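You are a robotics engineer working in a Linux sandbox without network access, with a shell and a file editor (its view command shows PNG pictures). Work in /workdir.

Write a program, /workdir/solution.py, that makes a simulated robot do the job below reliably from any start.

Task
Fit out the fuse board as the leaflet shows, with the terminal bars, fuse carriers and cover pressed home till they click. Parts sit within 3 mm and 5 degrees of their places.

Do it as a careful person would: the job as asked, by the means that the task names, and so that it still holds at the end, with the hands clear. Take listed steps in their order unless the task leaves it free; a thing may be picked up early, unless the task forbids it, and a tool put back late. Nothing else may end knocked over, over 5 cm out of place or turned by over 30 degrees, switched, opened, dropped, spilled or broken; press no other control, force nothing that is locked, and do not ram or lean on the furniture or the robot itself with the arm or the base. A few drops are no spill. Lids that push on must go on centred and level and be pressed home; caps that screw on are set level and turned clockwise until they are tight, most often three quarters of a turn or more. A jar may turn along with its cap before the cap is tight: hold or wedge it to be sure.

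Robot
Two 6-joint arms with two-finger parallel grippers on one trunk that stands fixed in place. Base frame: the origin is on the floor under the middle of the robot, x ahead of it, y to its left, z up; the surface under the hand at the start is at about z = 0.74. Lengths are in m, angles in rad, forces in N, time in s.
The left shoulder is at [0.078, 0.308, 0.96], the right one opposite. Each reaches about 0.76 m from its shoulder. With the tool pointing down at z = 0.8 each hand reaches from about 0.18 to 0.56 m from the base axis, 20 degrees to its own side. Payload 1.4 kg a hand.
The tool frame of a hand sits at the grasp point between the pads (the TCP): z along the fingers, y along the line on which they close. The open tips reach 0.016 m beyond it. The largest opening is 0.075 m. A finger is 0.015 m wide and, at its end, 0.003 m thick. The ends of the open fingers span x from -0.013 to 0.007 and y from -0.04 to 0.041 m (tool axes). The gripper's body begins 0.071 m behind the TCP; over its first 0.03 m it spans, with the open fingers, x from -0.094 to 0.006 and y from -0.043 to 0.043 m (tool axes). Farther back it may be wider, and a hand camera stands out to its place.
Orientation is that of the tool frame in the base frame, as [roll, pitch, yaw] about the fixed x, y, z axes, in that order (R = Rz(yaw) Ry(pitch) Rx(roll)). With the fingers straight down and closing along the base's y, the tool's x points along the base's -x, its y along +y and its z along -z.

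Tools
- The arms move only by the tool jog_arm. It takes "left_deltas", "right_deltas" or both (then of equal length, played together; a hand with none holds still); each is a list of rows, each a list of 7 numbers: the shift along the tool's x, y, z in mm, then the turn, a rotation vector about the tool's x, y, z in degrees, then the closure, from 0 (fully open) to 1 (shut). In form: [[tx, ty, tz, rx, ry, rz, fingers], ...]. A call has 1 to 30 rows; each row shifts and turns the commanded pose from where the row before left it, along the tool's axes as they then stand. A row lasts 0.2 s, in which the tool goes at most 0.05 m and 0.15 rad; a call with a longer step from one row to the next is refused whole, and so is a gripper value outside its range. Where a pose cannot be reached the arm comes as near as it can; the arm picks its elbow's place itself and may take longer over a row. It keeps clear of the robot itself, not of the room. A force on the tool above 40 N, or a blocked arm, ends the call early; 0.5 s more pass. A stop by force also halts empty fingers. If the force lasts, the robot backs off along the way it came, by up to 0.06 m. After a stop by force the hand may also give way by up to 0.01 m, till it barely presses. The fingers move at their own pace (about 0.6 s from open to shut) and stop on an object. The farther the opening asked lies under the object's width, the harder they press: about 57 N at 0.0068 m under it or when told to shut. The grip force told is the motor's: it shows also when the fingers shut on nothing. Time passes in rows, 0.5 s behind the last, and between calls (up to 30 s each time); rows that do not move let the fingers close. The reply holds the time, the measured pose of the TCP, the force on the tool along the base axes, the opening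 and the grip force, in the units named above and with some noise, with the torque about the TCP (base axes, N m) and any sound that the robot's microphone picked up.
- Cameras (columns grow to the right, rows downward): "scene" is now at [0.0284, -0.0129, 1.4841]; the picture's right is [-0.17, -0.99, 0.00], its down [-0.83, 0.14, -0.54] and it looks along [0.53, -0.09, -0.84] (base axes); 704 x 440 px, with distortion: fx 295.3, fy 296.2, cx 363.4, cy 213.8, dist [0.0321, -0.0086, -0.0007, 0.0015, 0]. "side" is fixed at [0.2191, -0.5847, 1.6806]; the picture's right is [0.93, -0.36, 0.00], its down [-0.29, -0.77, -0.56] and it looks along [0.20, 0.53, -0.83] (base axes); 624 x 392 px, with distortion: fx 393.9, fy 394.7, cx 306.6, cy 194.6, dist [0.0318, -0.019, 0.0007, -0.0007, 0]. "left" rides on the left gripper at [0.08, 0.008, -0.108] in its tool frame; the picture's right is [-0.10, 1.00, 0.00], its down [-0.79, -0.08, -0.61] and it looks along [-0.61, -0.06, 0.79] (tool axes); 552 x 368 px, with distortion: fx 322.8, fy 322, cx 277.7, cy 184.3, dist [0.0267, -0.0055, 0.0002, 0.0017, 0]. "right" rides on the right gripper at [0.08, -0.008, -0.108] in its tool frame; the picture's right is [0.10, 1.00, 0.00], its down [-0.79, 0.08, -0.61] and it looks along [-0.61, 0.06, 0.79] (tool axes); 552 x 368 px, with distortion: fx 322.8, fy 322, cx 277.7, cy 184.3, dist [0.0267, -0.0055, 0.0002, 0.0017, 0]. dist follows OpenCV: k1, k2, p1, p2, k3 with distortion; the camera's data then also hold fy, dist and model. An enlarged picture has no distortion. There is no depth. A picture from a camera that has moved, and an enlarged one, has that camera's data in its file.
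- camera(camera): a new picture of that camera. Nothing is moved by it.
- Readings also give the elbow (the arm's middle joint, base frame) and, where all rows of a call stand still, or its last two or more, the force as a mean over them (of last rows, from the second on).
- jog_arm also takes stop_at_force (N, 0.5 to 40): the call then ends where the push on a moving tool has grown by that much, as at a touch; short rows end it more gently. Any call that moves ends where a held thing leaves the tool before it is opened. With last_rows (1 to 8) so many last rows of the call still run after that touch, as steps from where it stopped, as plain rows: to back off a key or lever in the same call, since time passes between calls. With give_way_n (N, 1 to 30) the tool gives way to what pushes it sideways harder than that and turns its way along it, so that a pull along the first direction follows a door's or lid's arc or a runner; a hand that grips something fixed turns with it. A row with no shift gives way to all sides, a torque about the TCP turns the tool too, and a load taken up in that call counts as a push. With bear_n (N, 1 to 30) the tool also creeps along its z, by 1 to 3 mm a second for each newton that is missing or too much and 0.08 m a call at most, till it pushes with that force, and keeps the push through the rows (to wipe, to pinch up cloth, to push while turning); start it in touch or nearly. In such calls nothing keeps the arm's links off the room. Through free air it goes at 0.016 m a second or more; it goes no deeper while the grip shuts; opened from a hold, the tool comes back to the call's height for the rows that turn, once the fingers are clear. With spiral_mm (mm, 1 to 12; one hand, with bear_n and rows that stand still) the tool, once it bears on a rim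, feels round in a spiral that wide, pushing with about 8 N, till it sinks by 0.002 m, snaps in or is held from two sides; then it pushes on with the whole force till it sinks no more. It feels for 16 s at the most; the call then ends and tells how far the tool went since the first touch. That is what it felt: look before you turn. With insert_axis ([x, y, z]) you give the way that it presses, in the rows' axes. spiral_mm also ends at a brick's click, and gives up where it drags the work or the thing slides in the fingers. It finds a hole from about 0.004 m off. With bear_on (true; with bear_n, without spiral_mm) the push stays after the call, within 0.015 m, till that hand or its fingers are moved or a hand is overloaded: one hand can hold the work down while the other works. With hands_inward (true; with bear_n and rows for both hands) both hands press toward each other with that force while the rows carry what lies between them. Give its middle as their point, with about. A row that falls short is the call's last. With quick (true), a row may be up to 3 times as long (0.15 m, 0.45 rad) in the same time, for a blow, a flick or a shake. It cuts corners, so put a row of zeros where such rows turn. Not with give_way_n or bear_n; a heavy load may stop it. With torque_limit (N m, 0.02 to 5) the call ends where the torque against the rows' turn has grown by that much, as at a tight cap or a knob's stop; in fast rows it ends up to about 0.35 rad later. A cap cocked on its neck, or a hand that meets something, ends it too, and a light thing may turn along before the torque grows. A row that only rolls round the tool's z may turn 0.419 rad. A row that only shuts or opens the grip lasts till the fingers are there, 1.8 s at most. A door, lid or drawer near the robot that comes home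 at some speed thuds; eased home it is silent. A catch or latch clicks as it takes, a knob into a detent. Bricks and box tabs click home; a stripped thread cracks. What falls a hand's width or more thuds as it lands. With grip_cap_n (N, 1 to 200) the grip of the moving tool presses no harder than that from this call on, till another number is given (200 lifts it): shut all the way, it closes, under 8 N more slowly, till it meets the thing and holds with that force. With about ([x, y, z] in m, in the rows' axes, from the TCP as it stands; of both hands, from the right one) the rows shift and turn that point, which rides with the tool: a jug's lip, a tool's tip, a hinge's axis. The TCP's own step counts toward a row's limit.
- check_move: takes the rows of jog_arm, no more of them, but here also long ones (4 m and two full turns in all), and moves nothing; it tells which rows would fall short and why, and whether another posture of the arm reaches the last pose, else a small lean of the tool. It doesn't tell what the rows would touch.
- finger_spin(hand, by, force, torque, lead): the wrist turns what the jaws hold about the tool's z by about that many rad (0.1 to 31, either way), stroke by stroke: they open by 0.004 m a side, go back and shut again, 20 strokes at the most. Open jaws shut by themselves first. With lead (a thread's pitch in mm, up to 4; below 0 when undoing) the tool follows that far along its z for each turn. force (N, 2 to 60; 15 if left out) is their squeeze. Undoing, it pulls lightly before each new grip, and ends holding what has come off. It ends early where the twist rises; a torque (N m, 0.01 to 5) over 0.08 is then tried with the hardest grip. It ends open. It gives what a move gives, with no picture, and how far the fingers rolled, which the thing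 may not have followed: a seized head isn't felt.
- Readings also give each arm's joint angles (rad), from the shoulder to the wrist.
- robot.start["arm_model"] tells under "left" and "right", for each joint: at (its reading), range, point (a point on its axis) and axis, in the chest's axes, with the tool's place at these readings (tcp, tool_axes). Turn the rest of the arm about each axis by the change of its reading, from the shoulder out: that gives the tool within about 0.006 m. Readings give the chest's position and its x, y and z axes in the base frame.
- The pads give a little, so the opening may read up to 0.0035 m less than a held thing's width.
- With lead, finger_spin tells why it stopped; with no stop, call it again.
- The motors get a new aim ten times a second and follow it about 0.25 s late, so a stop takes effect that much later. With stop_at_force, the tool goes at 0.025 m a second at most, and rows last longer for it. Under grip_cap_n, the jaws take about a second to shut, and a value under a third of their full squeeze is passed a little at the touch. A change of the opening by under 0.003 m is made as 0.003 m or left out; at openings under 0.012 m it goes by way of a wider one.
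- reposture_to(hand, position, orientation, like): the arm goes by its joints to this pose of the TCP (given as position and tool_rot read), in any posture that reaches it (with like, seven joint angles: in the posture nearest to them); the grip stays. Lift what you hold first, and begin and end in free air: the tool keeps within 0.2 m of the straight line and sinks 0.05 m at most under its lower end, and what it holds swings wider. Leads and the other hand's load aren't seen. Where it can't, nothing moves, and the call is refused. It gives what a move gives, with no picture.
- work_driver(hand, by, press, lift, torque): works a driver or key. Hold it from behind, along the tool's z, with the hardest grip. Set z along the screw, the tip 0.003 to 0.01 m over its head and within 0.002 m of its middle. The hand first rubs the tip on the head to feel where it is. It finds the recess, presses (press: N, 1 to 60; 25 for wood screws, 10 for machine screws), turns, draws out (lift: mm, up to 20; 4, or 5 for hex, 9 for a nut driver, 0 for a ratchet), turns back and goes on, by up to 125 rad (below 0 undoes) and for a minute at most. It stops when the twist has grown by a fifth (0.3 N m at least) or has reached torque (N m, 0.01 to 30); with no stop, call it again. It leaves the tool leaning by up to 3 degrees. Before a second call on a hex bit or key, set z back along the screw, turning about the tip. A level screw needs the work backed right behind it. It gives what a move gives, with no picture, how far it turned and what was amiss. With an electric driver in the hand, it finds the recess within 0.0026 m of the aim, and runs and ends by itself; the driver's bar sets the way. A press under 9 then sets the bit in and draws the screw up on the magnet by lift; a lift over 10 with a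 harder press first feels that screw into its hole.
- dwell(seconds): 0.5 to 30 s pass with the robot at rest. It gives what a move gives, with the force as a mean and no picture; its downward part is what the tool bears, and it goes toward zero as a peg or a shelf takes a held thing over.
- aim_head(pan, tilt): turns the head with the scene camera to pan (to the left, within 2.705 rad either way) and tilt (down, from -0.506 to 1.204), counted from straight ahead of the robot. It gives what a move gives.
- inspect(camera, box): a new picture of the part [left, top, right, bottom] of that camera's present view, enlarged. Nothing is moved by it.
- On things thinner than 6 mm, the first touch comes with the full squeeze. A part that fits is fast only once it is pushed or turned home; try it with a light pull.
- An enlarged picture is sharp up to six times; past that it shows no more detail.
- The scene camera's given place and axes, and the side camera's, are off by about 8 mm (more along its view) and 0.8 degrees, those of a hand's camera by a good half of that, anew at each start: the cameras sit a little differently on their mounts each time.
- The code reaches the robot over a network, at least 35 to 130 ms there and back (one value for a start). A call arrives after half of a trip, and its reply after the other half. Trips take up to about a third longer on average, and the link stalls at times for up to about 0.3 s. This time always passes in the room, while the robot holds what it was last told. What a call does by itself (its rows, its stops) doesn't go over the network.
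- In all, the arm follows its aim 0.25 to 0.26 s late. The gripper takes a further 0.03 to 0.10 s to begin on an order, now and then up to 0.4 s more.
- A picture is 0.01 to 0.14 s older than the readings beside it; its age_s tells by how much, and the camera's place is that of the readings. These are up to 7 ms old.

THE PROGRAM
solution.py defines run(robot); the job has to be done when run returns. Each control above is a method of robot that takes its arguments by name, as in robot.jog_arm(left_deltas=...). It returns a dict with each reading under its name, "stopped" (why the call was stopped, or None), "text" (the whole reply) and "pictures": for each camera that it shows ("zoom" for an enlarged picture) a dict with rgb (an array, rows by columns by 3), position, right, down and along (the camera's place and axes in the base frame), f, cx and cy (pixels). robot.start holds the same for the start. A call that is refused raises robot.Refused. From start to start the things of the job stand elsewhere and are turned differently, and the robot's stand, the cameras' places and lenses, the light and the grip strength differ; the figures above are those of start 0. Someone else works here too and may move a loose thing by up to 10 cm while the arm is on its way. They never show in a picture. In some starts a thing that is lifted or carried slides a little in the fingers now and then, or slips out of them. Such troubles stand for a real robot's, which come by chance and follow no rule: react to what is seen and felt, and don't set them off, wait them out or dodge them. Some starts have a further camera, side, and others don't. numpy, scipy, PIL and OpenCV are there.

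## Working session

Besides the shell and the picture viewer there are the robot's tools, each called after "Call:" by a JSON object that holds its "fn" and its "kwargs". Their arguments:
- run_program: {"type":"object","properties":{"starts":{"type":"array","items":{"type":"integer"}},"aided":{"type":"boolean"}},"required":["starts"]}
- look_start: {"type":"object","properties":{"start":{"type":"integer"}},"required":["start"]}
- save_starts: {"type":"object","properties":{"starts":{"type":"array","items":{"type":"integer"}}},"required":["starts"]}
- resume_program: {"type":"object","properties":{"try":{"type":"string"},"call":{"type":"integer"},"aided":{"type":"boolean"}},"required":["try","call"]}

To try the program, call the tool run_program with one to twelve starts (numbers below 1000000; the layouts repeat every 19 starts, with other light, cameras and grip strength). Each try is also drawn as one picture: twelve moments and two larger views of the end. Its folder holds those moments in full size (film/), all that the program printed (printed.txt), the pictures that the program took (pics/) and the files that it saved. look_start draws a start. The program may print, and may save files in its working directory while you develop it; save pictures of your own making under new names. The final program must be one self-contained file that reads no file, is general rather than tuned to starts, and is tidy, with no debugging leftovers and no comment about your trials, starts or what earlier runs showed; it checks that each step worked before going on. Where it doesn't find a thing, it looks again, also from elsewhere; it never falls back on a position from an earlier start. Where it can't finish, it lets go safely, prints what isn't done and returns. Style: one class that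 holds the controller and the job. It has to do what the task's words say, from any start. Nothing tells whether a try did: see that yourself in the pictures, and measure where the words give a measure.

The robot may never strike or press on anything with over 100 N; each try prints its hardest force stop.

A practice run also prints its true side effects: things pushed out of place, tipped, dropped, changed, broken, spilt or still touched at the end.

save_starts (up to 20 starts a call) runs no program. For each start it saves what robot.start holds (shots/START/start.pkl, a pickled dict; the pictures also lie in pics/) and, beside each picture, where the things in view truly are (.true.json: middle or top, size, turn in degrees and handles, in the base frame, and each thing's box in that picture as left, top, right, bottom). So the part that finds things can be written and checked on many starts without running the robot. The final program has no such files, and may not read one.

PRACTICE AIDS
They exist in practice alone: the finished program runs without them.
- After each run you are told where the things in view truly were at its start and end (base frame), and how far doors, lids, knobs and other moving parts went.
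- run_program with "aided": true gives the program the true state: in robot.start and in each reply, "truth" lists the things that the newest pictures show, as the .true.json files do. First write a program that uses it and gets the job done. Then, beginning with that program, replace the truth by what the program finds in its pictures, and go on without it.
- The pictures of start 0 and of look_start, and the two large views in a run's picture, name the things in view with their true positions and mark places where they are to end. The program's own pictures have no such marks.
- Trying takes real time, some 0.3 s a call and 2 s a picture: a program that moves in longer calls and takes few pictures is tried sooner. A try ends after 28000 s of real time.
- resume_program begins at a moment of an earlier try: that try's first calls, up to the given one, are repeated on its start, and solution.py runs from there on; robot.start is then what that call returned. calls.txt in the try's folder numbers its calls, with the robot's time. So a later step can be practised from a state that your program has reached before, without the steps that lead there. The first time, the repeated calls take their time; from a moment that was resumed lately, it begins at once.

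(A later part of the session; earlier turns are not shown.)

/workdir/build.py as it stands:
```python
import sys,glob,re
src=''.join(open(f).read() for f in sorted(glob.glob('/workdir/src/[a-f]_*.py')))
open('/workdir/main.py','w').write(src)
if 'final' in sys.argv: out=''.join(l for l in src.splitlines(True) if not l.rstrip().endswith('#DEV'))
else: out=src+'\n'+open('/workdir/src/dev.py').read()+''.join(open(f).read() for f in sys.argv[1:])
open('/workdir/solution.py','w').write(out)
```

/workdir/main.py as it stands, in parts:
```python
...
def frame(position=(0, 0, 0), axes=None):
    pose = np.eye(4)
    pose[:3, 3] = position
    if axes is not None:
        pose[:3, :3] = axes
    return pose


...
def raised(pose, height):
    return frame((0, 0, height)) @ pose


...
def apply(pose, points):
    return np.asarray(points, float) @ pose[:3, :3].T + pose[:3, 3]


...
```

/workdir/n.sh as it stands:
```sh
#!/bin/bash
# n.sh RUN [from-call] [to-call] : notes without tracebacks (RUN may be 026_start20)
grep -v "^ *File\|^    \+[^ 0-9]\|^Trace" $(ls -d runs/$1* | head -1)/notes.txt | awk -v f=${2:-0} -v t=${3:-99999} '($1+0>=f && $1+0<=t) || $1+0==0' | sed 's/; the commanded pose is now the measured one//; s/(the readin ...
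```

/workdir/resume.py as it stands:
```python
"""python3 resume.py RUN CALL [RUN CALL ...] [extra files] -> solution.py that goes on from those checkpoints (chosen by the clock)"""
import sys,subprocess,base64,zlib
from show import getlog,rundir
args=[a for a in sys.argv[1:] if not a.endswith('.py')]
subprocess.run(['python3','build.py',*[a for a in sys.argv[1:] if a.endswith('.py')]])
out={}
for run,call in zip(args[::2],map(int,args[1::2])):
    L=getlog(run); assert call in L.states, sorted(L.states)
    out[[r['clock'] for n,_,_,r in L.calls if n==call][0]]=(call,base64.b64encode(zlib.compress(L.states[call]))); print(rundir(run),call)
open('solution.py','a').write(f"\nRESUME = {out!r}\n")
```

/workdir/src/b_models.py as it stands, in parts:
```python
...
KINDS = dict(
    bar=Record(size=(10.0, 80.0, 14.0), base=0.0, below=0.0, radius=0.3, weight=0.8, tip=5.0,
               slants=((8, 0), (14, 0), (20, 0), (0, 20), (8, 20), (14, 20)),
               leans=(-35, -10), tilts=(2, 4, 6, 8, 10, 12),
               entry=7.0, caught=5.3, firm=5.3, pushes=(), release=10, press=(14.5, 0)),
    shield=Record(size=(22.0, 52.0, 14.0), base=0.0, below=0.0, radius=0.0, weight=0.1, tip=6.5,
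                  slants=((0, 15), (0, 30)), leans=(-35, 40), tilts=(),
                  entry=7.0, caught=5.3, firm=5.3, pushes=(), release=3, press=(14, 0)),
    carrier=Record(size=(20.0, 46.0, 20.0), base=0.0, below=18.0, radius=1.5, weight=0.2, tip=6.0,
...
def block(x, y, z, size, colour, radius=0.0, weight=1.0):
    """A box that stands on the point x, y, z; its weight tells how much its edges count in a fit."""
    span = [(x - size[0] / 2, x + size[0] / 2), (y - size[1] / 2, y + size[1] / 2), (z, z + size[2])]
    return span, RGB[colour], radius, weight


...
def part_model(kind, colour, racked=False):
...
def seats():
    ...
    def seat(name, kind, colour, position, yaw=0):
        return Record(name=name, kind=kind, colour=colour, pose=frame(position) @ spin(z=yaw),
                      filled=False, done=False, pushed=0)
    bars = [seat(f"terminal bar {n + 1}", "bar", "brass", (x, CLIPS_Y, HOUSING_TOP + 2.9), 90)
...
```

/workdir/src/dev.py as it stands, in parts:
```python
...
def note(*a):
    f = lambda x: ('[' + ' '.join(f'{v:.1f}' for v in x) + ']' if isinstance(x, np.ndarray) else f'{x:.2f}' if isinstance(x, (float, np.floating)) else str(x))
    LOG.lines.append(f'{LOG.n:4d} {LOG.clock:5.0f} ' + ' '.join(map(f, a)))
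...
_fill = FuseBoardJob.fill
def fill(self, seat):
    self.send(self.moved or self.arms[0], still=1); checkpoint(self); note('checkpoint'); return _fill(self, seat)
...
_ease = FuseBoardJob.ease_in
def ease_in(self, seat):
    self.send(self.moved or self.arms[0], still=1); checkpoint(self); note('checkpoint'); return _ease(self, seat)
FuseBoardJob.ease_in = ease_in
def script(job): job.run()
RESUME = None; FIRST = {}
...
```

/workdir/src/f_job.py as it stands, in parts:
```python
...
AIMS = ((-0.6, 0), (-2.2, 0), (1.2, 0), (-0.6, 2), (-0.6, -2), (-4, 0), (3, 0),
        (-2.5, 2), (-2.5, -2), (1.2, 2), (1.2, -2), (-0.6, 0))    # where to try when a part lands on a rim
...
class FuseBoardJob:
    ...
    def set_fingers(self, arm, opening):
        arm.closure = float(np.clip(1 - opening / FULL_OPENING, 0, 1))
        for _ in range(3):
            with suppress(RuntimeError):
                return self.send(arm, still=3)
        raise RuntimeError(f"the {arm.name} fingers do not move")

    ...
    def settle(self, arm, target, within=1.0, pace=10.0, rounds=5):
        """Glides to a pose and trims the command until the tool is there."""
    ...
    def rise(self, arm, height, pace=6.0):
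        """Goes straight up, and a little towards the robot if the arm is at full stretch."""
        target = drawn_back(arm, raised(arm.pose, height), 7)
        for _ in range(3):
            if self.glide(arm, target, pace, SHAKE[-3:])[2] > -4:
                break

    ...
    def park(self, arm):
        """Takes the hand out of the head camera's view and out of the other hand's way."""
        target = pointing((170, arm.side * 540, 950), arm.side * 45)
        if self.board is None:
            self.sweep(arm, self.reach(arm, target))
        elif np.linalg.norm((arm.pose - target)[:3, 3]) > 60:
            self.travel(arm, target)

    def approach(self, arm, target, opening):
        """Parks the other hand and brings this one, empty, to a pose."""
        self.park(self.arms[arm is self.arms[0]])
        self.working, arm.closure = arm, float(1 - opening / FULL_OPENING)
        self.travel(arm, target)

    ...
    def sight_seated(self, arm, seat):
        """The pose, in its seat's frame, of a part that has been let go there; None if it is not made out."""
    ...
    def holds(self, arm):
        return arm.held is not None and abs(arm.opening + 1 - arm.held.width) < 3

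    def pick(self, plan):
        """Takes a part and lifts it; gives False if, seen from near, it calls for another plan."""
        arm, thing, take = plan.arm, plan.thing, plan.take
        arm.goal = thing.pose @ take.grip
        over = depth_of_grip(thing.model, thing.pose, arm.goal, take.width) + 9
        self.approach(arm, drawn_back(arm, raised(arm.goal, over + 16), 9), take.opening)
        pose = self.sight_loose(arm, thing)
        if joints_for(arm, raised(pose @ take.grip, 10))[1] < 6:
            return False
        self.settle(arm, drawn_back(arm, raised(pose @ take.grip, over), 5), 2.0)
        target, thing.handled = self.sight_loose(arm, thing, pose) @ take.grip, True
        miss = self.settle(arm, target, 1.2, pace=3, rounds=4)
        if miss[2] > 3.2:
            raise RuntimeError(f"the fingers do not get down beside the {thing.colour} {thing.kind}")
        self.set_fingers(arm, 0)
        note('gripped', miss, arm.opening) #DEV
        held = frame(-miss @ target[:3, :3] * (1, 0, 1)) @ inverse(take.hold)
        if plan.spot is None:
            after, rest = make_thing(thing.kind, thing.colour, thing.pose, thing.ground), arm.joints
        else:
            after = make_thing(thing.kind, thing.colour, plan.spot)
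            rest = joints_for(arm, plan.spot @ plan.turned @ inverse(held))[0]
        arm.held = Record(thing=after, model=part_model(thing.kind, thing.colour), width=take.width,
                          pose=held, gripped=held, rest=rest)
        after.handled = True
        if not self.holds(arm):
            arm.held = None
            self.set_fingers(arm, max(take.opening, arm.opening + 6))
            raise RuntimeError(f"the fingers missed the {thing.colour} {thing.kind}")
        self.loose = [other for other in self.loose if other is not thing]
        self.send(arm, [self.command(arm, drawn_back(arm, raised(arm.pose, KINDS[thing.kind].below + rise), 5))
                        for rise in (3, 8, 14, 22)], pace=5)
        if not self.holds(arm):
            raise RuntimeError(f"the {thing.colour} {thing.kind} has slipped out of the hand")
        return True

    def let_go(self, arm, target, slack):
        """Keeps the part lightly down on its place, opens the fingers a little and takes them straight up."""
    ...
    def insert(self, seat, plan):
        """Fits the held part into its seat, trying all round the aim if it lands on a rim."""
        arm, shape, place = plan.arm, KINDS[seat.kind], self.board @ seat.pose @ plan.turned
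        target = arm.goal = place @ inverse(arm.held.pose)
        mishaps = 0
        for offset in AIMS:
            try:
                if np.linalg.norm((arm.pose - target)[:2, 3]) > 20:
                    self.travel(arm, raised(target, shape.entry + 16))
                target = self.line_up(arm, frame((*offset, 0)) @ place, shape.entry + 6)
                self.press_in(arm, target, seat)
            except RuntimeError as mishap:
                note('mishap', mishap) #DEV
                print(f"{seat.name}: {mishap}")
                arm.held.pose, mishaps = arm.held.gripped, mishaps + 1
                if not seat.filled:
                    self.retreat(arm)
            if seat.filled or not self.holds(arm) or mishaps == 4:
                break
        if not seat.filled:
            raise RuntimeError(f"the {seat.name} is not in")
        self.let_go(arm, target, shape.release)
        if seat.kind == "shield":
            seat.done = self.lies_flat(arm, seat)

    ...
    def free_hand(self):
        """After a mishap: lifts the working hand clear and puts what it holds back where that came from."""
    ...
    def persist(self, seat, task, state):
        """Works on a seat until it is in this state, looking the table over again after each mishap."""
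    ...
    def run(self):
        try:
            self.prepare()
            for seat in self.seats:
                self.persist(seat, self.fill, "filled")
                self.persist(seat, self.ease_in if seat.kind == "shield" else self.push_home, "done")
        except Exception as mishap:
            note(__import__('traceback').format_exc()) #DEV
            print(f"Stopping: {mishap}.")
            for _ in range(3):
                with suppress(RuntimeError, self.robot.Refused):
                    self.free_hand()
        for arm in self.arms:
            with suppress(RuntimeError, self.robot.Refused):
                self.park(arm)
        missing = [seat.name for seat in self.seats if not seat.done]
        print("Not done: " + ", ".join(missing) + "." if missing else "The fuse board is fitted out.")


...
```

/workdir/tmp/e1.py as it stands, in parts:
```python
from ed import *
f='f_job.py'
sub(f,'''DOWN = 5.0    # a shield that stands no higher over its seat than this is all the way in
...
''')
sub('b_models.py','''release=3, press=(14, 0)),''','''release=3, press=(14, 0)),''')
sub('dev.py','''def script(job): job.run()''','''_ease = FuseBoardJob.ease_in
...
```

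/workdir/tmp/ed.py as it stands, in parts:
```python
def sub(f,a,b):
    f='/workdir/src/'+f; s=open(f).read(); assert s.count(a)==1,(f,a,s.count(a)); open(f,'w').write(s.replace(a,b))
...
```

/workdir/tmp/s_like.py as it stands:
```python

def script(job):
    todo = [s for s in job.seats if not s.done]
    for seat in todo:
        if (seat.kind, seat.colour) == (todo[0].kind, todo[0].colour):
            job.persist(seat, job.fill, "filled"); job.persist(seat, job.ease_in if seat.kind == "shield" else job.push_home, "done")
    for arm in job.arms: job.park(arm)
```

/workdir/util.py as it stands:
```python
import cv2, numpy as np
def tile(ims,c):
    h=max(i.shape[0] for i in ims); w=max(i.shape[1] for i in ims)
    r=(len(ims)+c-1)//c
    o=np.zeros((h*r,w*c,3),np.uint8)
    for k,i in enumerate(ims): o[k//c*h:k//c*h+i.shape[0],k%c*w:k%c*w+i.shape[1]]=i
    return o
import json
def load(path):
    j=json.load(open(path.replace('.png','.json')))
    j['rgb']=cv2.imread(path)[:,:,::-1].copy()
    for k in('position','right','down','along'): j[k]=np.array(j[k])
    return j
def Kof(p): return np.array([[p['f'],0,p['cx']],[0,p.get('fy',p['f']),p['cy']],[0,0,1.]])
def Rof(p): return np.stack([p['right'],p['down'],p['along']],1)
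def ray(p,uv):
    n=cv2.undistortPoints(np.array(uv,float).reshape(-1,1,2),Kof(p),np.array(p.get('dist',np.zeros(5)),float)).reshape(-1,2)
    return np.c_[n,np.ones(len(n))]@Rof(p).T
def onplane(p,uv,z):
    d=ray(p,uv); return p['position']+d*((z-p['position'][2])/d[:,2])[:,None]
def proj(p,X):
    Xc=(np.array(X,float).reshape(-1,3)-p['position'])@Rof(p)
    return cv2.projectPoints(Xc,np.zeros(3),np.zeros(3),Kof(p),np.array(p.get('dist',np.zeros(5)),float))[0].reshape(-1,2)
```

```bash
cd /workdir; ./n.sh 054 | grep -v "settle\|stock"; ./n.sh 054 | grep seated | awk '{print $1}' | tr '\n' ','
```

```text
 403   847 checkpoint
 405   849 board 0.84 0.71 [-1.2 0.1 0.0 -0.1 0.0 -0.2] [0.1 0.1 0.1 0.1 0.1 0.1]
 405   849 seated 0.81 0.71 [-0.2 -0.5 4.0 -4.7 0.3 0.1]
 405   849 == ease blue shield of way 8 left [2.2 -0.3]
 408   857 bear 4 [0.0 -0.0] [4.0 -2.8 4.7] [2.5 0.9 3.4] [0.0 -0.4 -0.3] None
 409   859 bear 4 [2.0 -0.3] [-3.2 2.8 2.2] [7.2 1.2 2.7] [-0.2 -1.1 -1.2] None
 410   860 bear 4 [4.0 -0.6] [-4.2 4.5 2.7] [12.3 2.5 -0.3] [0.3 -1.8 -2.2] None
 412   863 board 0.87 0.69 [1.4 -1.0 -0.3 -0.1 0.1 -0.0] [0.1 0.1 0.1 0.1 0.1 0.1]
 412   863 seated 0.82 0.25 [-0.8 -0.2 2.8 5.0 -0.2 0.1]
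 412   863 seated 0.84 0.57 [-1.0 -3.0 1.7 -9.8 0.1 0.6]
 412   863 MISHAP the blue shield of way 8 does not lie flat
 419   877 survey 9
 420   885 checkpoint
 424   894 board 0.84 0.80 [-0.4 -0.7 0.1 -0.2 0.1 0.1] [0.1 0.1 0.1 0.1 0.1 0.0]
 424   894 seated 0.85 0.28 [0.3 -0.2 2.3 -8.3 0.3 0.3]
 424   894 seated 0.87 0.90 [2.5 -1.3 1.0 -7.5 -0.8 1.0]
 424   894 == ease blue shield of way 8 right [3.9 2.8]
 428   905 bear 4 [0.0 0.0] [-1.7 -1.8 3.7] [1.9 0.7 4.1] [-0.4 -0.3 0.3] None
 429   906 bear 4 [1.6 1.2] [-0.6 -0.6 2.3] [6.9 6.4 3.6] [-1.2 -0.8 1.7] None
 430   908 bear 4 [3.3 2.3] [-1.5 -1.2 1.2] [9.1 14.5 2.2] [-3.1 -0.2 2.9] None
 433   912 board 0.85 0.69 [0.6 0.0 0.1 -0.2 0.0 -0.1] [0.1 0.1 0.1 0.1 0.1 0.0]
 433   912 seated 0.84 0.28 [-0.1 -0.1 1.1 -7.8 0.4 -0.0]
 433   912 seated 0.84 0.76 [2.0 -2.6 2.2 -8.1 0.1 -0.1]
 433   912 MISHAP the blue shield of way 8 does not lie flat
 440   924 survey 9
 441   933 checkpoint
 444   942 board 0.86 0.79 [0.1 -0.2 -0.5 -0.2 -0.0 -0.1] [0.1 0.1 0.1 0.1 0.1 0.0]
 444   942 seated 0.89 0.60 [1.5 -1.3 1.2 -9.5 -0.3 -1.0]
 444   942 == ease blue shield of way 8 right [4.6 1.5]
 448   952 bear 4 [0.0 0.0] [-1.5 -1.6 3.6] [1.0 0.8 4.4] [-0.5 -0.2 0.3] None
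 449   953 bear 4 [1.9 0.6] [-3.2 -2.1 3.4] [1.9 0.7 4.7] [-0.5 -0.3 0.5] None
 450   955 bear 4 [3.8 1.2] [-3.0 -2.4 0.8] [10.6 5.8 3.9] [-2.0 -1.2 2.1] None
 454   960 board 0.85 0.76 [0.9 0.4 0.1 -0.2 -0.0 -0.2] [0.1 0.1 0.1 0.1 0.1 0.0]
 454   960 seated 0.89 0.79 [1.3 -2.1 1.7 -7.9 -0.4 0.0]
 454   960 MISHAP the blue shield of way 8 does not lie flat
 460   971 survey 9
 461   979 checkpoint
 464   988 board 0.84 0.79 [-1.3 -0.8 0.6 -0.0 -0.0 0.0] [0.1 0.1 0.1 0.1 0.1 0.1]
 464   988 seated 0.93 0.91 [0.5 -1.1 0.9 -7.4 -0.4 -0.5]
 464   988 == ease blue shield of way 8 right [3.7 0.6]
 469   999 bear 4 [0.0 0.0] [-5.3 -5.0 5.1] [0.2 1.3 4.2] [-0.1 -0.1 -0.1] None
 470  1001 bear 4 [2.0 0.3] [-0.2 0.0 4.5] [1.7 -0.2 4.2] [-0.0 -0.5 0.2] None
 471  1002 bear 4 [4.0 0.6] [-2.9 -1.2 1.4] [9.2 2.9 3.7] [-0.9 -1.7 1.4] None
 475  1008 board 0.83 0.74 [0.3 0.7 -0.2 -0.1 -0.0 0.0] [0.1 0.1 0.1 0.1 0.1 0.0]
 475  1008 seated 0.91 0.85 [0.4 -1.1 1.7 -7.6 -0.4 0.0]
 475  1008 MISHAP the blue shield of way 8 does not lie flat
 481  1018 survey 9
 482  1026 checkpoint
 487  1038 board 0.84 0.84 [1.0 -0.1 -1.7 -0.0 0.1 0.2] [0.1 0.2 0.1 0.1 0.1 0.0]
 487  1038 seated 0.93 0.97 [0.5 -1.7 1.6 -7.4 -0.5 0.0]
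 487  1038 == ease blue shield of way 8 left [4.3 0.7]
 490  1046 bear 4 [0.0 0.0] [7.5 -5.3 5.1] [0.3 -1.8 4.0] [0.3 0.1 0.1] None
 491  1047 bear 4 [2.0 0.3] [0.2 -2.8 4.8] [1.6 -0.1 3.7] [-0.0 -0.3 -0.1] None
 492  1049 bear 4 [4.0 0.6] [1.1 -2.4 3.5] [11.4 8.5 2.6] [-1.4 -1.6 -0.8] None
 494  1052 board 0.81 0.80 [0.4 -0.2 0.1 -0.2 0.0 0.1] [0.1 0.1 0.1 0.1 0.1 0.0]
 494  1052 seated 0.93 0.93 [0.4 -0.2 1.9 -7.3 -0.2 0.2]
 494  1052 MISHAP the blue shield of way 8 does not lie flat
 501  1065 survey 9
 502  1073 checkpoint
 506  1084 board 0.79 0.69 [-0.8 0.6 0.5 -0.1 0.1 -0.1] [0.1 0.1 0.1 0.1 0.1 0.1]
 506  1084 seated 0.94 0.86 [-0.1 0.6 1.7 -7.0 0.4 0.2]
 506  1084 == ease blue shield of way 8 left [1.9 -0.2]
 510  1094 bear 4 [0.0 -0.0] [-0.8 0.8 3.8] [-1.8 1.1 0.3] [-0.2 0.3 0.1] None
 511  1095 bear 4 [2.0 -0.2] [3.1 -4.8 3.9] [1.0 2.9 0.7] [-0.4 0.1 0.1] None
 512  1097 bear 4 [4.0 -0.5] [-7.4 5.1 3.2] [4.7 3.3 0.6] [-0.6 -0.6 -0.3] None
 514  1100 board 0.85 0.72 [-0.0 0.3 0.6 0.0 -0.0 0.0] [0.1 0.1 0.1 0.1 0.1 0.0]
 514  1100 seated 0.92 0.81 [-0.4 0.1 0.0 -0.3 -0.5 -0.2]
 517  1111 cpu 57.87 MB 220.36
405,412,412,424,424,433,433,444,454,464,475,487,494,506,514,
```

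```bash
cd /workdir; python3 show.py 054 405,412,424,433,444,454,464,475,487,494,506,514 4 130,0,430,200 1.4 nofit
```

```text
(no output)
```

View /workdir/tmp/a.png

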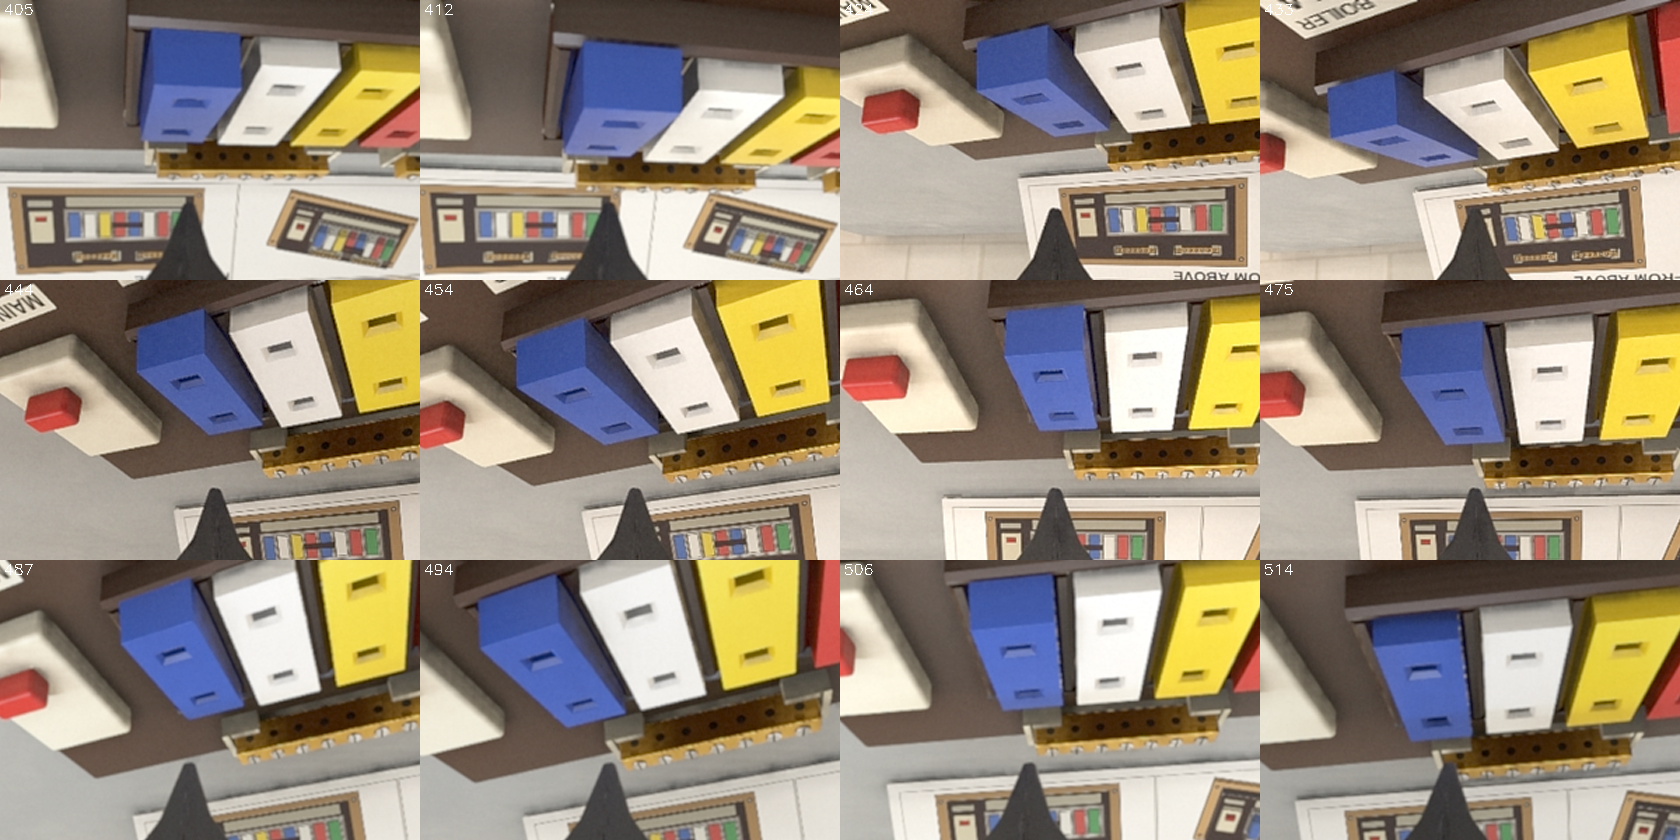

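```bash
cd /workdir/tmp; cat > e2.py <<'E'
from ed import *
f='f_job.py'
block(f,'''    def ease_in(self, seat):''','''    def fill(self, seat):''','''    def take_out(self, seat):
        """Grips a shield in its pocket just as it was let go there, and takes it back to the table."""
        arm, held, target = seat.fitting
        self.approach(arm, raised(target, 28), held.width + 4)
        pose = self.sight_seated(arm, seat)
        if pose is not None:
            target = frame(apply(self.board @ seat.pose, pose[:3, 3]) - apply(target @ held.pose, (0, 0, 0))) @ target
        self.settle(arm, raised(target, 12))
        miss = self.settle(arm, target, 1.2, pace=3, rounds=3)
        note('== out', seat.name, miss) #DEV
        if miss[2] > 4:
            raise RuntimeError(f"the fingers do not get down beside the {seat.name}")
        self.set_fingers(arm, 0)
        arm.held, seat.filled = held, False
        self.rise(arm, 15, pace=4)
        self.free_hand()

    def refit(self, seat):
        """Fits a shield anew that has not been seen to lie flat."""
        if seat.filled:
            print(f"The {seat.name} does not lie flat and is fitted anew.")
            self.take_out(seat)
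        self.fill(seat)
        if not seat.done:
            raise RuntimeError(f"the {seat.name} does not lie flat")

''')
sub(f,'self.ease_in if','self.refit if')
sub(f,'''        self.let_go(arm, target, shape.release)
        if seat.kind''','''        seat.fitting = arm, arm.held, target
        self.let_go(arm, target, shape.release)
        if seat.kind''')
sub('b_models.py','''entry=7.0, caught=5.3, firm=5.3, pushes=(), release=3, press=(14, 0)),''','''entry=7.0, caught=4.4, firm=4.4, pushes=(), release=3, press=None),''')
sub('b_models.py','''filled=False, done=False, pushed=0)''','''filled=False, done=False, pushed=0, fitting=None)''')
block('dev.py','_ease = ','def script(job)','')
E
python3 e2.py; cd ..; sed -i 's/job.ease_in/job.refit/' tmp/s_like.py; cat > tmp/s_rim.py <<'E'

def script(job):
    global AIMS
    aims, shape = AIMS, KINDS["shield"]
    offsets = [(-3.5, 0), (3, 0), (-0.6, 4), (-3.5, 0), (4, 0), (-0.6, -5), (-6, 0), (3, 0)]
    todo = [s for s in job.seats if not s.done and s.kind == "shield"]
    if job.robot.start["clock"] % 2 > 1: offsets = offsets[1:] + offsets[:1]
    for seat, offset in zip(todo, offsets):
        AIMS, shape.caught, shape.firm = [offset], 14, 14
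        note('#### offset', offset)
        job.persist(seat, job.fill, "filled")
        AIMS, shape.caught, shape.firm = aims, 4.4, 4.4
        job.persist(seat, job.refit, "done")
    for arm in job.arms: job.park(arm)
E
./n.sh 053_start138 | grep -B1 "== green shield"; python3 build.py tmp/s_rim.py
```

```text
 160   379 checkpoint
 160   379 == green shield of way 1 left 10 0 0 36.00 12.50 tilt 0.00
--
 196   479 checkpoint
 196   479 == green shield of way 1 left 10 0 0 36.00 2.50 tilt 0.00
```

```bash
cd /workdir; python3 resume.py 053_start138 160 tmp/s_rim.py
```

```text
/workdir/runs/053_start138 160
```

Call:
{"fn": "resume_program", "kwargs": {"try": "053_start138", "call": 160}}

```text
start 138: the program ran to its end; ended at 1420 s after 506 calls; force stops 0; side effects: none; picture: runs/055_start138/film.png
truly, at the start (base frame, m): green fuse shield middle [0.36, 0.224, 0.747], turned -67.0 degrees; red fuse shield middle [0.466, 0.296, 0.747], turned -81.0 degrees; white fuse shield middle [0.478, 0.437, 0.747], turned -97.0 degrees; blue fuse shield middle [0.446, 0.242, 0.747], turned -82.0 degrees; red fuse shield middle [0.562, 0.322, 0.747], turned -85.0 degrees; yellow fuse shield middle [0.485, 0.383, 0.747], turned -82.0 degrees; white fuse shield middle [0.575, 0.416, 0.747], turned -89.0 degrees; blue fuse shield middle [0.537, 0.221, 0.747], turned -77.0 degrees; green fuse carrier middle [0.399, -0.423, 0.767], turned -88.0 degrees; red fuse carrier middle [0.392, -0.267, 0.767], turned -88.0 degrees; white fuse carrier middle [0.474, -0.316, 0.767], turned -88.0 degrees; blue fuse carrier middle [0.397, -0.371, 0.767], turned -88.0 degrees; red fuse carrier middle [0.479, -0.42, 0.767], turned -88.0 degrees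; yellow fuse carrier middle [0.472, -0.264, 0.767], turned -88.0 degrees; white fuse carrier middle [0.394, -0.319, 0.767], turned -88.0 degrees; blue fuse carrier middle [0.477, -0.368, 0.767], turned -88.0 degrees
truly, at the end (base frame, m): green fuse shield middle [0.528, 0.128, 0.788], turned -90.0 degrees; red fuse shield middle [0.528, 0.011, 0.793], turned -85.0 degrees; white fuse shield middle [0.528, 0.072, 0.788], turned -90.0 degrees; blue fuse shield middle [0.45, 0.243, 0.747], turned -82.0 degrees; red fuse shield middle [0.528, 0.1, 0.788], turned -90.0 degrees; yellow fuse shield middle [0.485, 0.383, 0.747], turned -82.0 degrees; white fuse shield middle [0.575, 0.416, 0.747], turned -89.0 degrees; blue fuse shield middle [0.528, 0.044, 0.788], turned -90.0 degrees; green fuse carrier middle [0.399, -0.423, 0.767], turned -88.0 degrees; red fuse carrier middle [0.392, -0.267, 0.767], turned -88.0 degrees; white fuse carrier middle [0.474, -0.316, 0.767], turned -88.0 degrees; blue fuse carrier middle [0.397, -0.371, 0.767], turned -88.0 degrees; red fuse carrier middle [0.479, -0.42, 0.767], turned -88.0 degrees; yellow fuse carrier middle [0.472, -0.264, 0.767], turned -88.0 degrees; white fuse carrier middle [0.394, -0.319, 0.767], turned -88.0 degrees; blue fuse carrier middle [0.477, -0.368, 0.767], turned -88.0 degrees
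green shield of way 1: the green shield is not where it was
The green shield of way 1 does not lie flat and is fitted anew.
The white shield of way 3 does not lie flat and is fitted anew.
The blue shield of way 4 does not lie flat and is fitted anew.
The red shield of way 5 does not lie flat and is fitted anew.
red shield of way 5: the red shield is not where it was
red shield of way 5: the red shield is not where it was
red shield of way 5: the red shield is not where it was
red shield of way 5: there is no red shield to be seen
red shield of way 5: there is no red shield to be seen
red shield of way 5: there is no red shield to be seen
red shield of way 5: there is no red shield to be seen
Traceback (most recent call last):
  File "solution.py", line 1931, in run
    script(job)
    ~~~~~~^^^^^
  File "solution.py", line 1949, in script
    job.persist(seat, job.refit, "done")
    ~~~~~~~~~~~^^^^^^^^^^^^^^^^^^^^^^^^^
  File "solution.py", line 1851, in persist
    raise RuntimeError(f"the {seat.name} could not be fitted")
RuntimeError: the red shield of way 5 could not be fitted
```

```bash
cd /workdir; ./n.sh 055 | grep -v "stock\| board \| held \| loose 0.[789]\|checkpoint\|  settle" | head -150
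```

```text
 160     0 #### offset (3, 0)
 161   380 == green shield of way 1 left 10 0 0 36.00 12.50 tilt 0.00
 168   396 loose 0.11 0.00 [0.0 0.0 -0.0 0.0 -0.0 0.0]
 168   396 MISHAP the green shield is not where it was
 174   403 survey 16
 196   473 == green shield of way 1 left 10 0 0 36.00 2.50 tilt 0.00
 203   488 gripped [-0.2 0.1 0.3] 21.00
 211   501 off [0.6 -1.0 13.2]
 213   507 bear 4 [0.0 0.0] [-1.3 0.5 4.8] [0.5 -0.9 5.6] [-0.1 -0.3 0.1] False
 214   508 eased [1.0 -1.4 4.9]
 218   513 seated 0.84 0.72 [0.2 0.2 1.9 -2.4 -1.0 -0.2]
 220   515 seated 0.84 0.70 [0.3 0.2 2.1 -2.1 -1.1 -0.5]
 224   525 == out green shield of way 1 [-0.5 0.6 0.1]
 233   542 bear 2 [0.0 0.0] [-1.5 0.3 6.0] [0.3 -0.3 4.3] [0.1 -0.0 0.2] None
 234   543 eased [0.1 -0.7 3.4]
 237   548 == green shield of way 1 left 10 0 0 36.00 2.50 tilt 0.00
 245   560 gripped [1.1 -0.1 0.7] 21.00
 254   576 off [0.3 1.3 11.2]
 256   581 bear 4 [0.0 0.0] [8.8 -2.6 3.8] [0.8 0.4 1.6] [-0.1 -0.1 0.1] False
 257   582 eased [0.7 -0.6 0.7]
 260   586 seated 0.88 1.00 [-0.1 0.2 -0.4 -0.0 -0.1 0.3]
 260   586 #### offset (-0.6, 4)
 261   588 == red shield of way 2 left 10 0 0 36.00 16.26 tilt 0.00
 269   602 gripped [0.2 0.2 0.7] 21.10
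 278   616 off [-0.4 -0.9 12.0]
 280   622 bear 4 [0.0 0.0] [0.3 -0.7 6.1] [0.5 -0.6 6.6] [0.1 -0.2 0.0] False
 281   622 eased [0.5 -0.8 5.3]
 284   627 seated 0.91 1.00 [-0.1 0.1 -0.3 -0.2 -0.0 -0.2]
 284   627 #### offset (-3.5, 0)
 285   629 == white shield of way 3 left 10 0 0 36.00 16.93 tilt 0.00
 292   642 gripped [1.0 0.3 2.9] 21.10
 301   658 off [1.2 1.0 16.2]
 304   665 bear 4 [0.0 0.0] [-0.6 -0.6 4.3] [0.3 -0.1 5.2] [0.0 -0.2 0.0] False
 305   666 eased [0.5 0.8 4.3]
 308   670 seated 0.93 1.00 [-0.1 -2.3 1.0 -6.9 -1.1 -0.2]
 310   672 seated 0.92 1.00 [-0.1 -2.3 1.1 -7.0 -1.0 -0.2]
 314   682 == out white shield of way 3 [-0.1 -0.4 0.1]
 322   699 bear 2 [0.0 0.0] [-0.3 0.4 3.4] [1.5 0.0 3.5] [-0.0 -0.1 0.1] None
 323   700 eased [1.4 0.4 3.1]
 326   705 == white shield of way 3 left 10 0 0 36.00 18.75 tilt 0.00
 333   714 gripped [0.8 -0.8 1.9] 21.10
 343   731 off [0.4 -0.5 14.7]
 345   738 bear 4 [0.0 0.0] [8.0 -3.8 4.5] [1.0 0.4 0.3] [-0.2 0.1 0.2] False
 346   738 eased [0.6 0.2 -0.7]
 349   742 seated 0.95 1.00 [0.2 -0.0 -0.1 -0.0 0.7 -0.1]
 349   742 #### offset (4, 0)
 350   745 == blue shield of way 4 left 15 0 0 36.00 18.76 tilt 0.00
 357   756 gripped [0.2 0.6 0.7] 21.10
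 366   771 off [2.1 0.4 10.7]
 368   776 bear 4 [0.0 0.0] [2.2 -1.0 5.6] [1.9 -0.1 5.1] [-0.1 -0.5 -0.1] False
 369   778 eased [1.5 0.2 4.4]
 372   781 seated 0.92 0.67 [-0.1 0.8 5.0 -4.8 -0.6 -0.9]
 374   784 seated 0.91 0.68 [0.0 0.9 5.1 -4.9 -0.7 -1.0]
 379   796 == out blue shield of way 4 [-0.9 -0.7 -2.1]
 387   811 bear 2 [0.0 0.0] [1.5 -0.6 4.2] [0.8 -0.2 4.3] [-0.1 0.1 0.1] None
 388   812 eased [1.0 0.5 3.7]
 391   816 == blue shield of way 4 left 15 0 0 36.00 18.76 tilt 0.00
 400   830 gripped [0.8 -0.5 0.4] 21.10
 409   844 off [0.4 0.9 9.3]
 411   850 bear 4 [0.0 0.0] [10.7 -5.1 3.7] [2.0 0.8 1.5] [-0.1 -0.4 -0.1] False
 412   851 eased [1.0 0.4 0.0]
 415   855 seated 0.93 1.00 [0.0 0.5 -0.5 0.1 0.3 -0.4]
 415   855 #### offset (-0.6, -5)
 416   857 == red shield of way 5 left 20 0 0 36.00 21.26 tilt 0.00
 423   868 gripped [0.8 -0.6 1.9] 21.00
 435   890 off [0.1 0.9 10.9]
 437   896 bear 4 [0.0 0.0] [1.8 -1.0 5.6] [1.8 -0.8 5.9] [0.2 -0.1 -0.3] False
 438   897 eased [1.0 -2.2 5.8]
 441   901 seated 0.66 0.19 [-0.3 0.0 1.4 0.3 -0.9 0.0]
 441   901 seated 0.63 0.42 [-3.1 -0.5 0.5 2.0 -2.3 -0.2]
 443   904 seated 0.73 0.13 [-0.2 0.1 2.8 -6.6 -0.7 -0.0]
 443   904 seated 0.72 0.15 [-0.5 0.2 2.7 -6.6 0.2 -0.0]
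 446   913 == out red shield of way 5 [-0.3 -0.8 3.1]
 450   919 == red shield of way 5 left 20 0 0 36.00 21.26 tilt 0.00
 453   924 loose 0.10 0.00 [0.0 0.0 0.0 0.0 -0.0 0.0]
 453   924 MISHAP the red shield is not where it was
 460   932 examined shield blue [444.3 233.4 760.0] 0.66 True | 0.99 t1 | -0.99 t179
 460   932   fallen 0.95 True [450.7 236.8 747.0] [0.0 0.0 1.0] 98.27
 460   932 survey 12
 474   969 examined shield red [579.7 47.2 760.0] 0.53 False | 0.42 t106 | -0.41 t74
 474   969   fallen 0.56 False [533.8 4.1 799.3] [1.0 -0.1 -0.3] -85.02
 475   973 == move [534.4 -2.6 801.3] [1.0 -0.1 -0.3] left (2, 0, 220) 28.00 64.17 to [356.5 6.1 766.0] [0.0 -1.0 0.0] [0.7 -0.1 -0.7] [0.6 0.3 -0.8]
 483  1000 loose 0.56 0.34 [1.5 -2.2 -5.3 -0.4 -4.1 0.4]
 483  1000 MISHAP the red shield is not where it was
 491  1012 examined shield blue [444.3 233.4 760.0] 0.66 True | 0.99 t1 | -0.99 t179
 491  1012   fallen 0.95 True [450.7 236.8 747.0] [0.0 0.0 1.0] -81.71
 491  1012 survey 12
 505  1050 examined shield red [579.0 47.7 760.0] 0.52 False | 0.51 t105 | -0.51 t75
 505  1050   fallen 0.32 False [532.4 0.6 803.8] [0.9 0.3 -0.3] -108.66
 506  1054 == move [530.3 -5.8 805.6] [0.9 0.3 -0.3] right (2, 0, 220) 28.00 70.84 to [408.5 66.1 766.0] [0.0 -1.0 0.0] [0.8 -0.4 -0.4] [0.6 -0.3 -0.8]
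 509  1069 loose 0.51 0.26 [3.7 0.9 1.6 1.3 -0.1 -0.3]
 509  1069 MISHAP the red shield is not where it was
 517  1080 examined shield blue [444.3 233.4 760.0] 0.66 True | 0.99 t1 | -0.99 t179
 517  1080   fallen 0.95 True [450.6 236.8 747.0] [0.0 0.0 1.0] 98.31
 517  1080 survey 12
 546  1155 examined shield red [579.3 -39.3 760.0] 0.30 True | -0.12 t90 | 0.11 t90
 546  1155   fallen 0.23 True [568.6 -20.5 787.0] [1.0 0.0 0.0] 0.24
 547  1158 MISHAP there is no red shield to be seen
 555  1169 examined shield blue [444.3 233.4 760.0] 0.66 True | 0.99 t1 | -0.99 t179
 555  1169   fallen 0.95 True [450.8 236.7 747.0] [0.0 0.0 1.0] -81.75
 555  1169 survey 12
 570  1207 examined shield red [579.2 46.1 760.0] 0.52 False | -0.43 t72 | 0.45 t108
 570  1207   fallen 0.06 False [532.8 4.6 799.0] [-1.0 -0.1 -0.3] 86.83
 587  1243 examined shield red [579.9 -43.8 760.0] 0.31 True | -0.08 t90 | 0.08 t90
 587  1243   fallen 0.23 True [569.0 -26.2 787.0] [-1.0 0.0 0.0] 179.90
 588  1246 MISHAP there is no red shield to be seen
 596  1257 examined shield blue [444.2 233.3 760.0] 0.66 True | -0.99 t179 | 0.99 t1
 596  1257   fallen 0.95 True [450.7 236.8 747.0] [0.0 0.0 1.0] 98.28
 596  1257 survey 12
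 625  1329 examined shield red [579.9 -42.9 760.0] 0.30 True | -0.11 t90 | 0.12 t90
 625  1329   fallen 0.23 True [568.3 -20.6 787.0] [-1.0 0.0 0.0] -179.90
 626  1332 MISHAP there is no red shield to be seen
 634  1343 examined shield blue [444.3 233.4 760.0] 0.66 True | 0.99 t1 | -0.99 t179
 634  1343   fallen 0.96 True [450.7 236.8 747.0] [0.0 0.0 1.0] -81.74
 634  1343 survey 12
 649  1382 examined shield red [579.7 45.6 760.0] 0.51 False | 0.45 t106 | -0.44 t74
 649  1382   fallen 0.04 False [533.3 5.3 798.8] [-1.0 0.1 -0.3] 93.87
 665  1416 examined shield red [580.1 -43.7 760.0] 0.29 True | 0.10 t90 | -0.10 t90
 665  1416   fallen 0.22 True [568.5 -22.4 787.0] [-1.0 0.0 0.0] -179.72
 666  1420 MISHAP there is no red shield to be seen
 666  1420 Traceback (most recent call last):
RuntimeError: the red shield of way 5 could not be fitted

 666  1420 cpu 264.05 MB 234.07
```

```bash
cd /workdir; ./n.sh 055 437 452; python3 show.py 055 435,441,443 3 x 1 
```

```text
 437   896 bear 4 [0.0 0.0] [1.8 -1.0 5.6] [1.8 -0.8 5.9] [0.2 -0.1 -0.3] False
 438   897 eased [1.0 -2.2 5.8]
 441   901 board 0.85 0.60 [0.3 0.1 -0.1 0.1 0.1 -0.1] [0.1 0.1 0.1 0.1 0.1 0.0]
 441   901 seated 0.66 0.19 [-0.3 0.0 1.4 0.3 -0.9 0.0]
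 441   901 seated 0.63 0.42 [-3.1 -0.5 0.5 2.0 -2.3 -0.2]
 443   904 board 0.87 0.61 [1.8 -1.7 0.7 0.0 0.0 0.1] [0.1 0.1 0.1 0.1 0.1 0.0]
 443   904 seated 0.73 0.13 [-0.2 0.1 2.8 -6.6 -0.7 -0.0]
 443   904 seated 0.72 0.15 [-0.5 0.2 2.7 -6.6 0.2 -0.0]
 444   908   settle [-2.4 1.5 -4.4]
 445   910   settle [0.1 -0.2 0.3]
 446   913   settle [-0.3 -0.8 3.1]
 446   913 == out red shield of way 5 [-0.3 -0.8 3.1]
 450   919 checkpoint
 450   919 == red shield of way 5 left 20 0 0 36.00 21.26 tilt 0.00
RuntimeError: the red shield of way 5 could not be fitted
```

View /workdir/tmp/a.png

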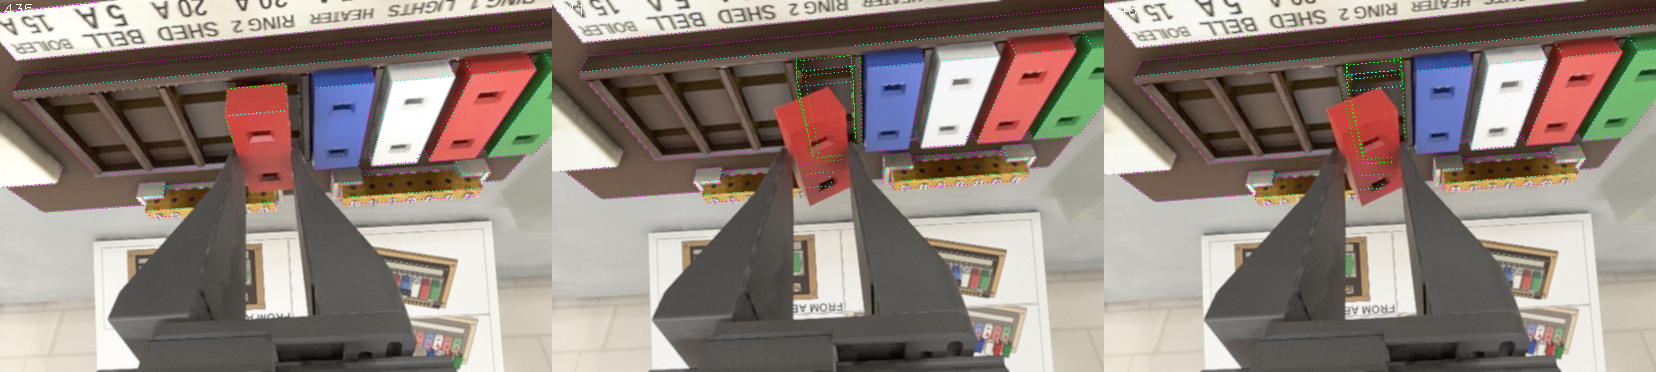

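```bash
cd /workdir/tmp; cat > e3.py <<'E'
from ed import *
f='f_job.py'
sub(f,'''        arm.held, seat.filled = held, False
        self.rise(arm, 15, pace=4)
        self.free_hand()
''','''        self.keep(arm, held, held.width + 4)
        seat.filled = False
        self.rise(arm, 15, pace=4)
        self.free_hand()
''')
sub(f,'''        if miss[2] > 4:
            raise RuntimeError(f"the fingers do not get down beside the {seat.name}")''','''        if miss[2] > 3.2:
            raise RuntimeError(f"the fingers do not get down beside the {seat.name}")''')
sub(f,'''        arm.held = Record(thing=after, model=part_model(thing.kind, thing.colour), width=take.width,
                          pose=held, gripped=held, rest=rest)
        after.handled = True
        if not self.holds(arm):
            arm.held = None
            self.set_fingers(arm, max(take.opening, arm.opening + 6))
            raise RuntimeError(f"the fingers missed the {thing.colour} {thing.kind}")
''','''        after.handled = True
        self.keep(arm, Record(thing=after, model=part_model(thing.kind, thing.colour), width=take.width,
                              pose=held, gripped=held, rest=rest), take.opening)
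''')
sub(f,'''    def pick(self, plan):''','''    def keep(self, arm, held, opening):
        """Takes it that the shut fingers hold this part, if they stand as far apart as it is wide; else opens them."""
        arm.held = held
        if not self.holds(arm):
            arm.held = None
            self.set_fingers(arm, max(opening, arm.opening + 6))
            raise RuntimeError(f"the fingers missed the {held.thing.colour} {held.thing.kind}")

    def pick(self, plan):''')
E
python3 e3.py; cd ..; python3 build.py
```

```text
(no output)
```

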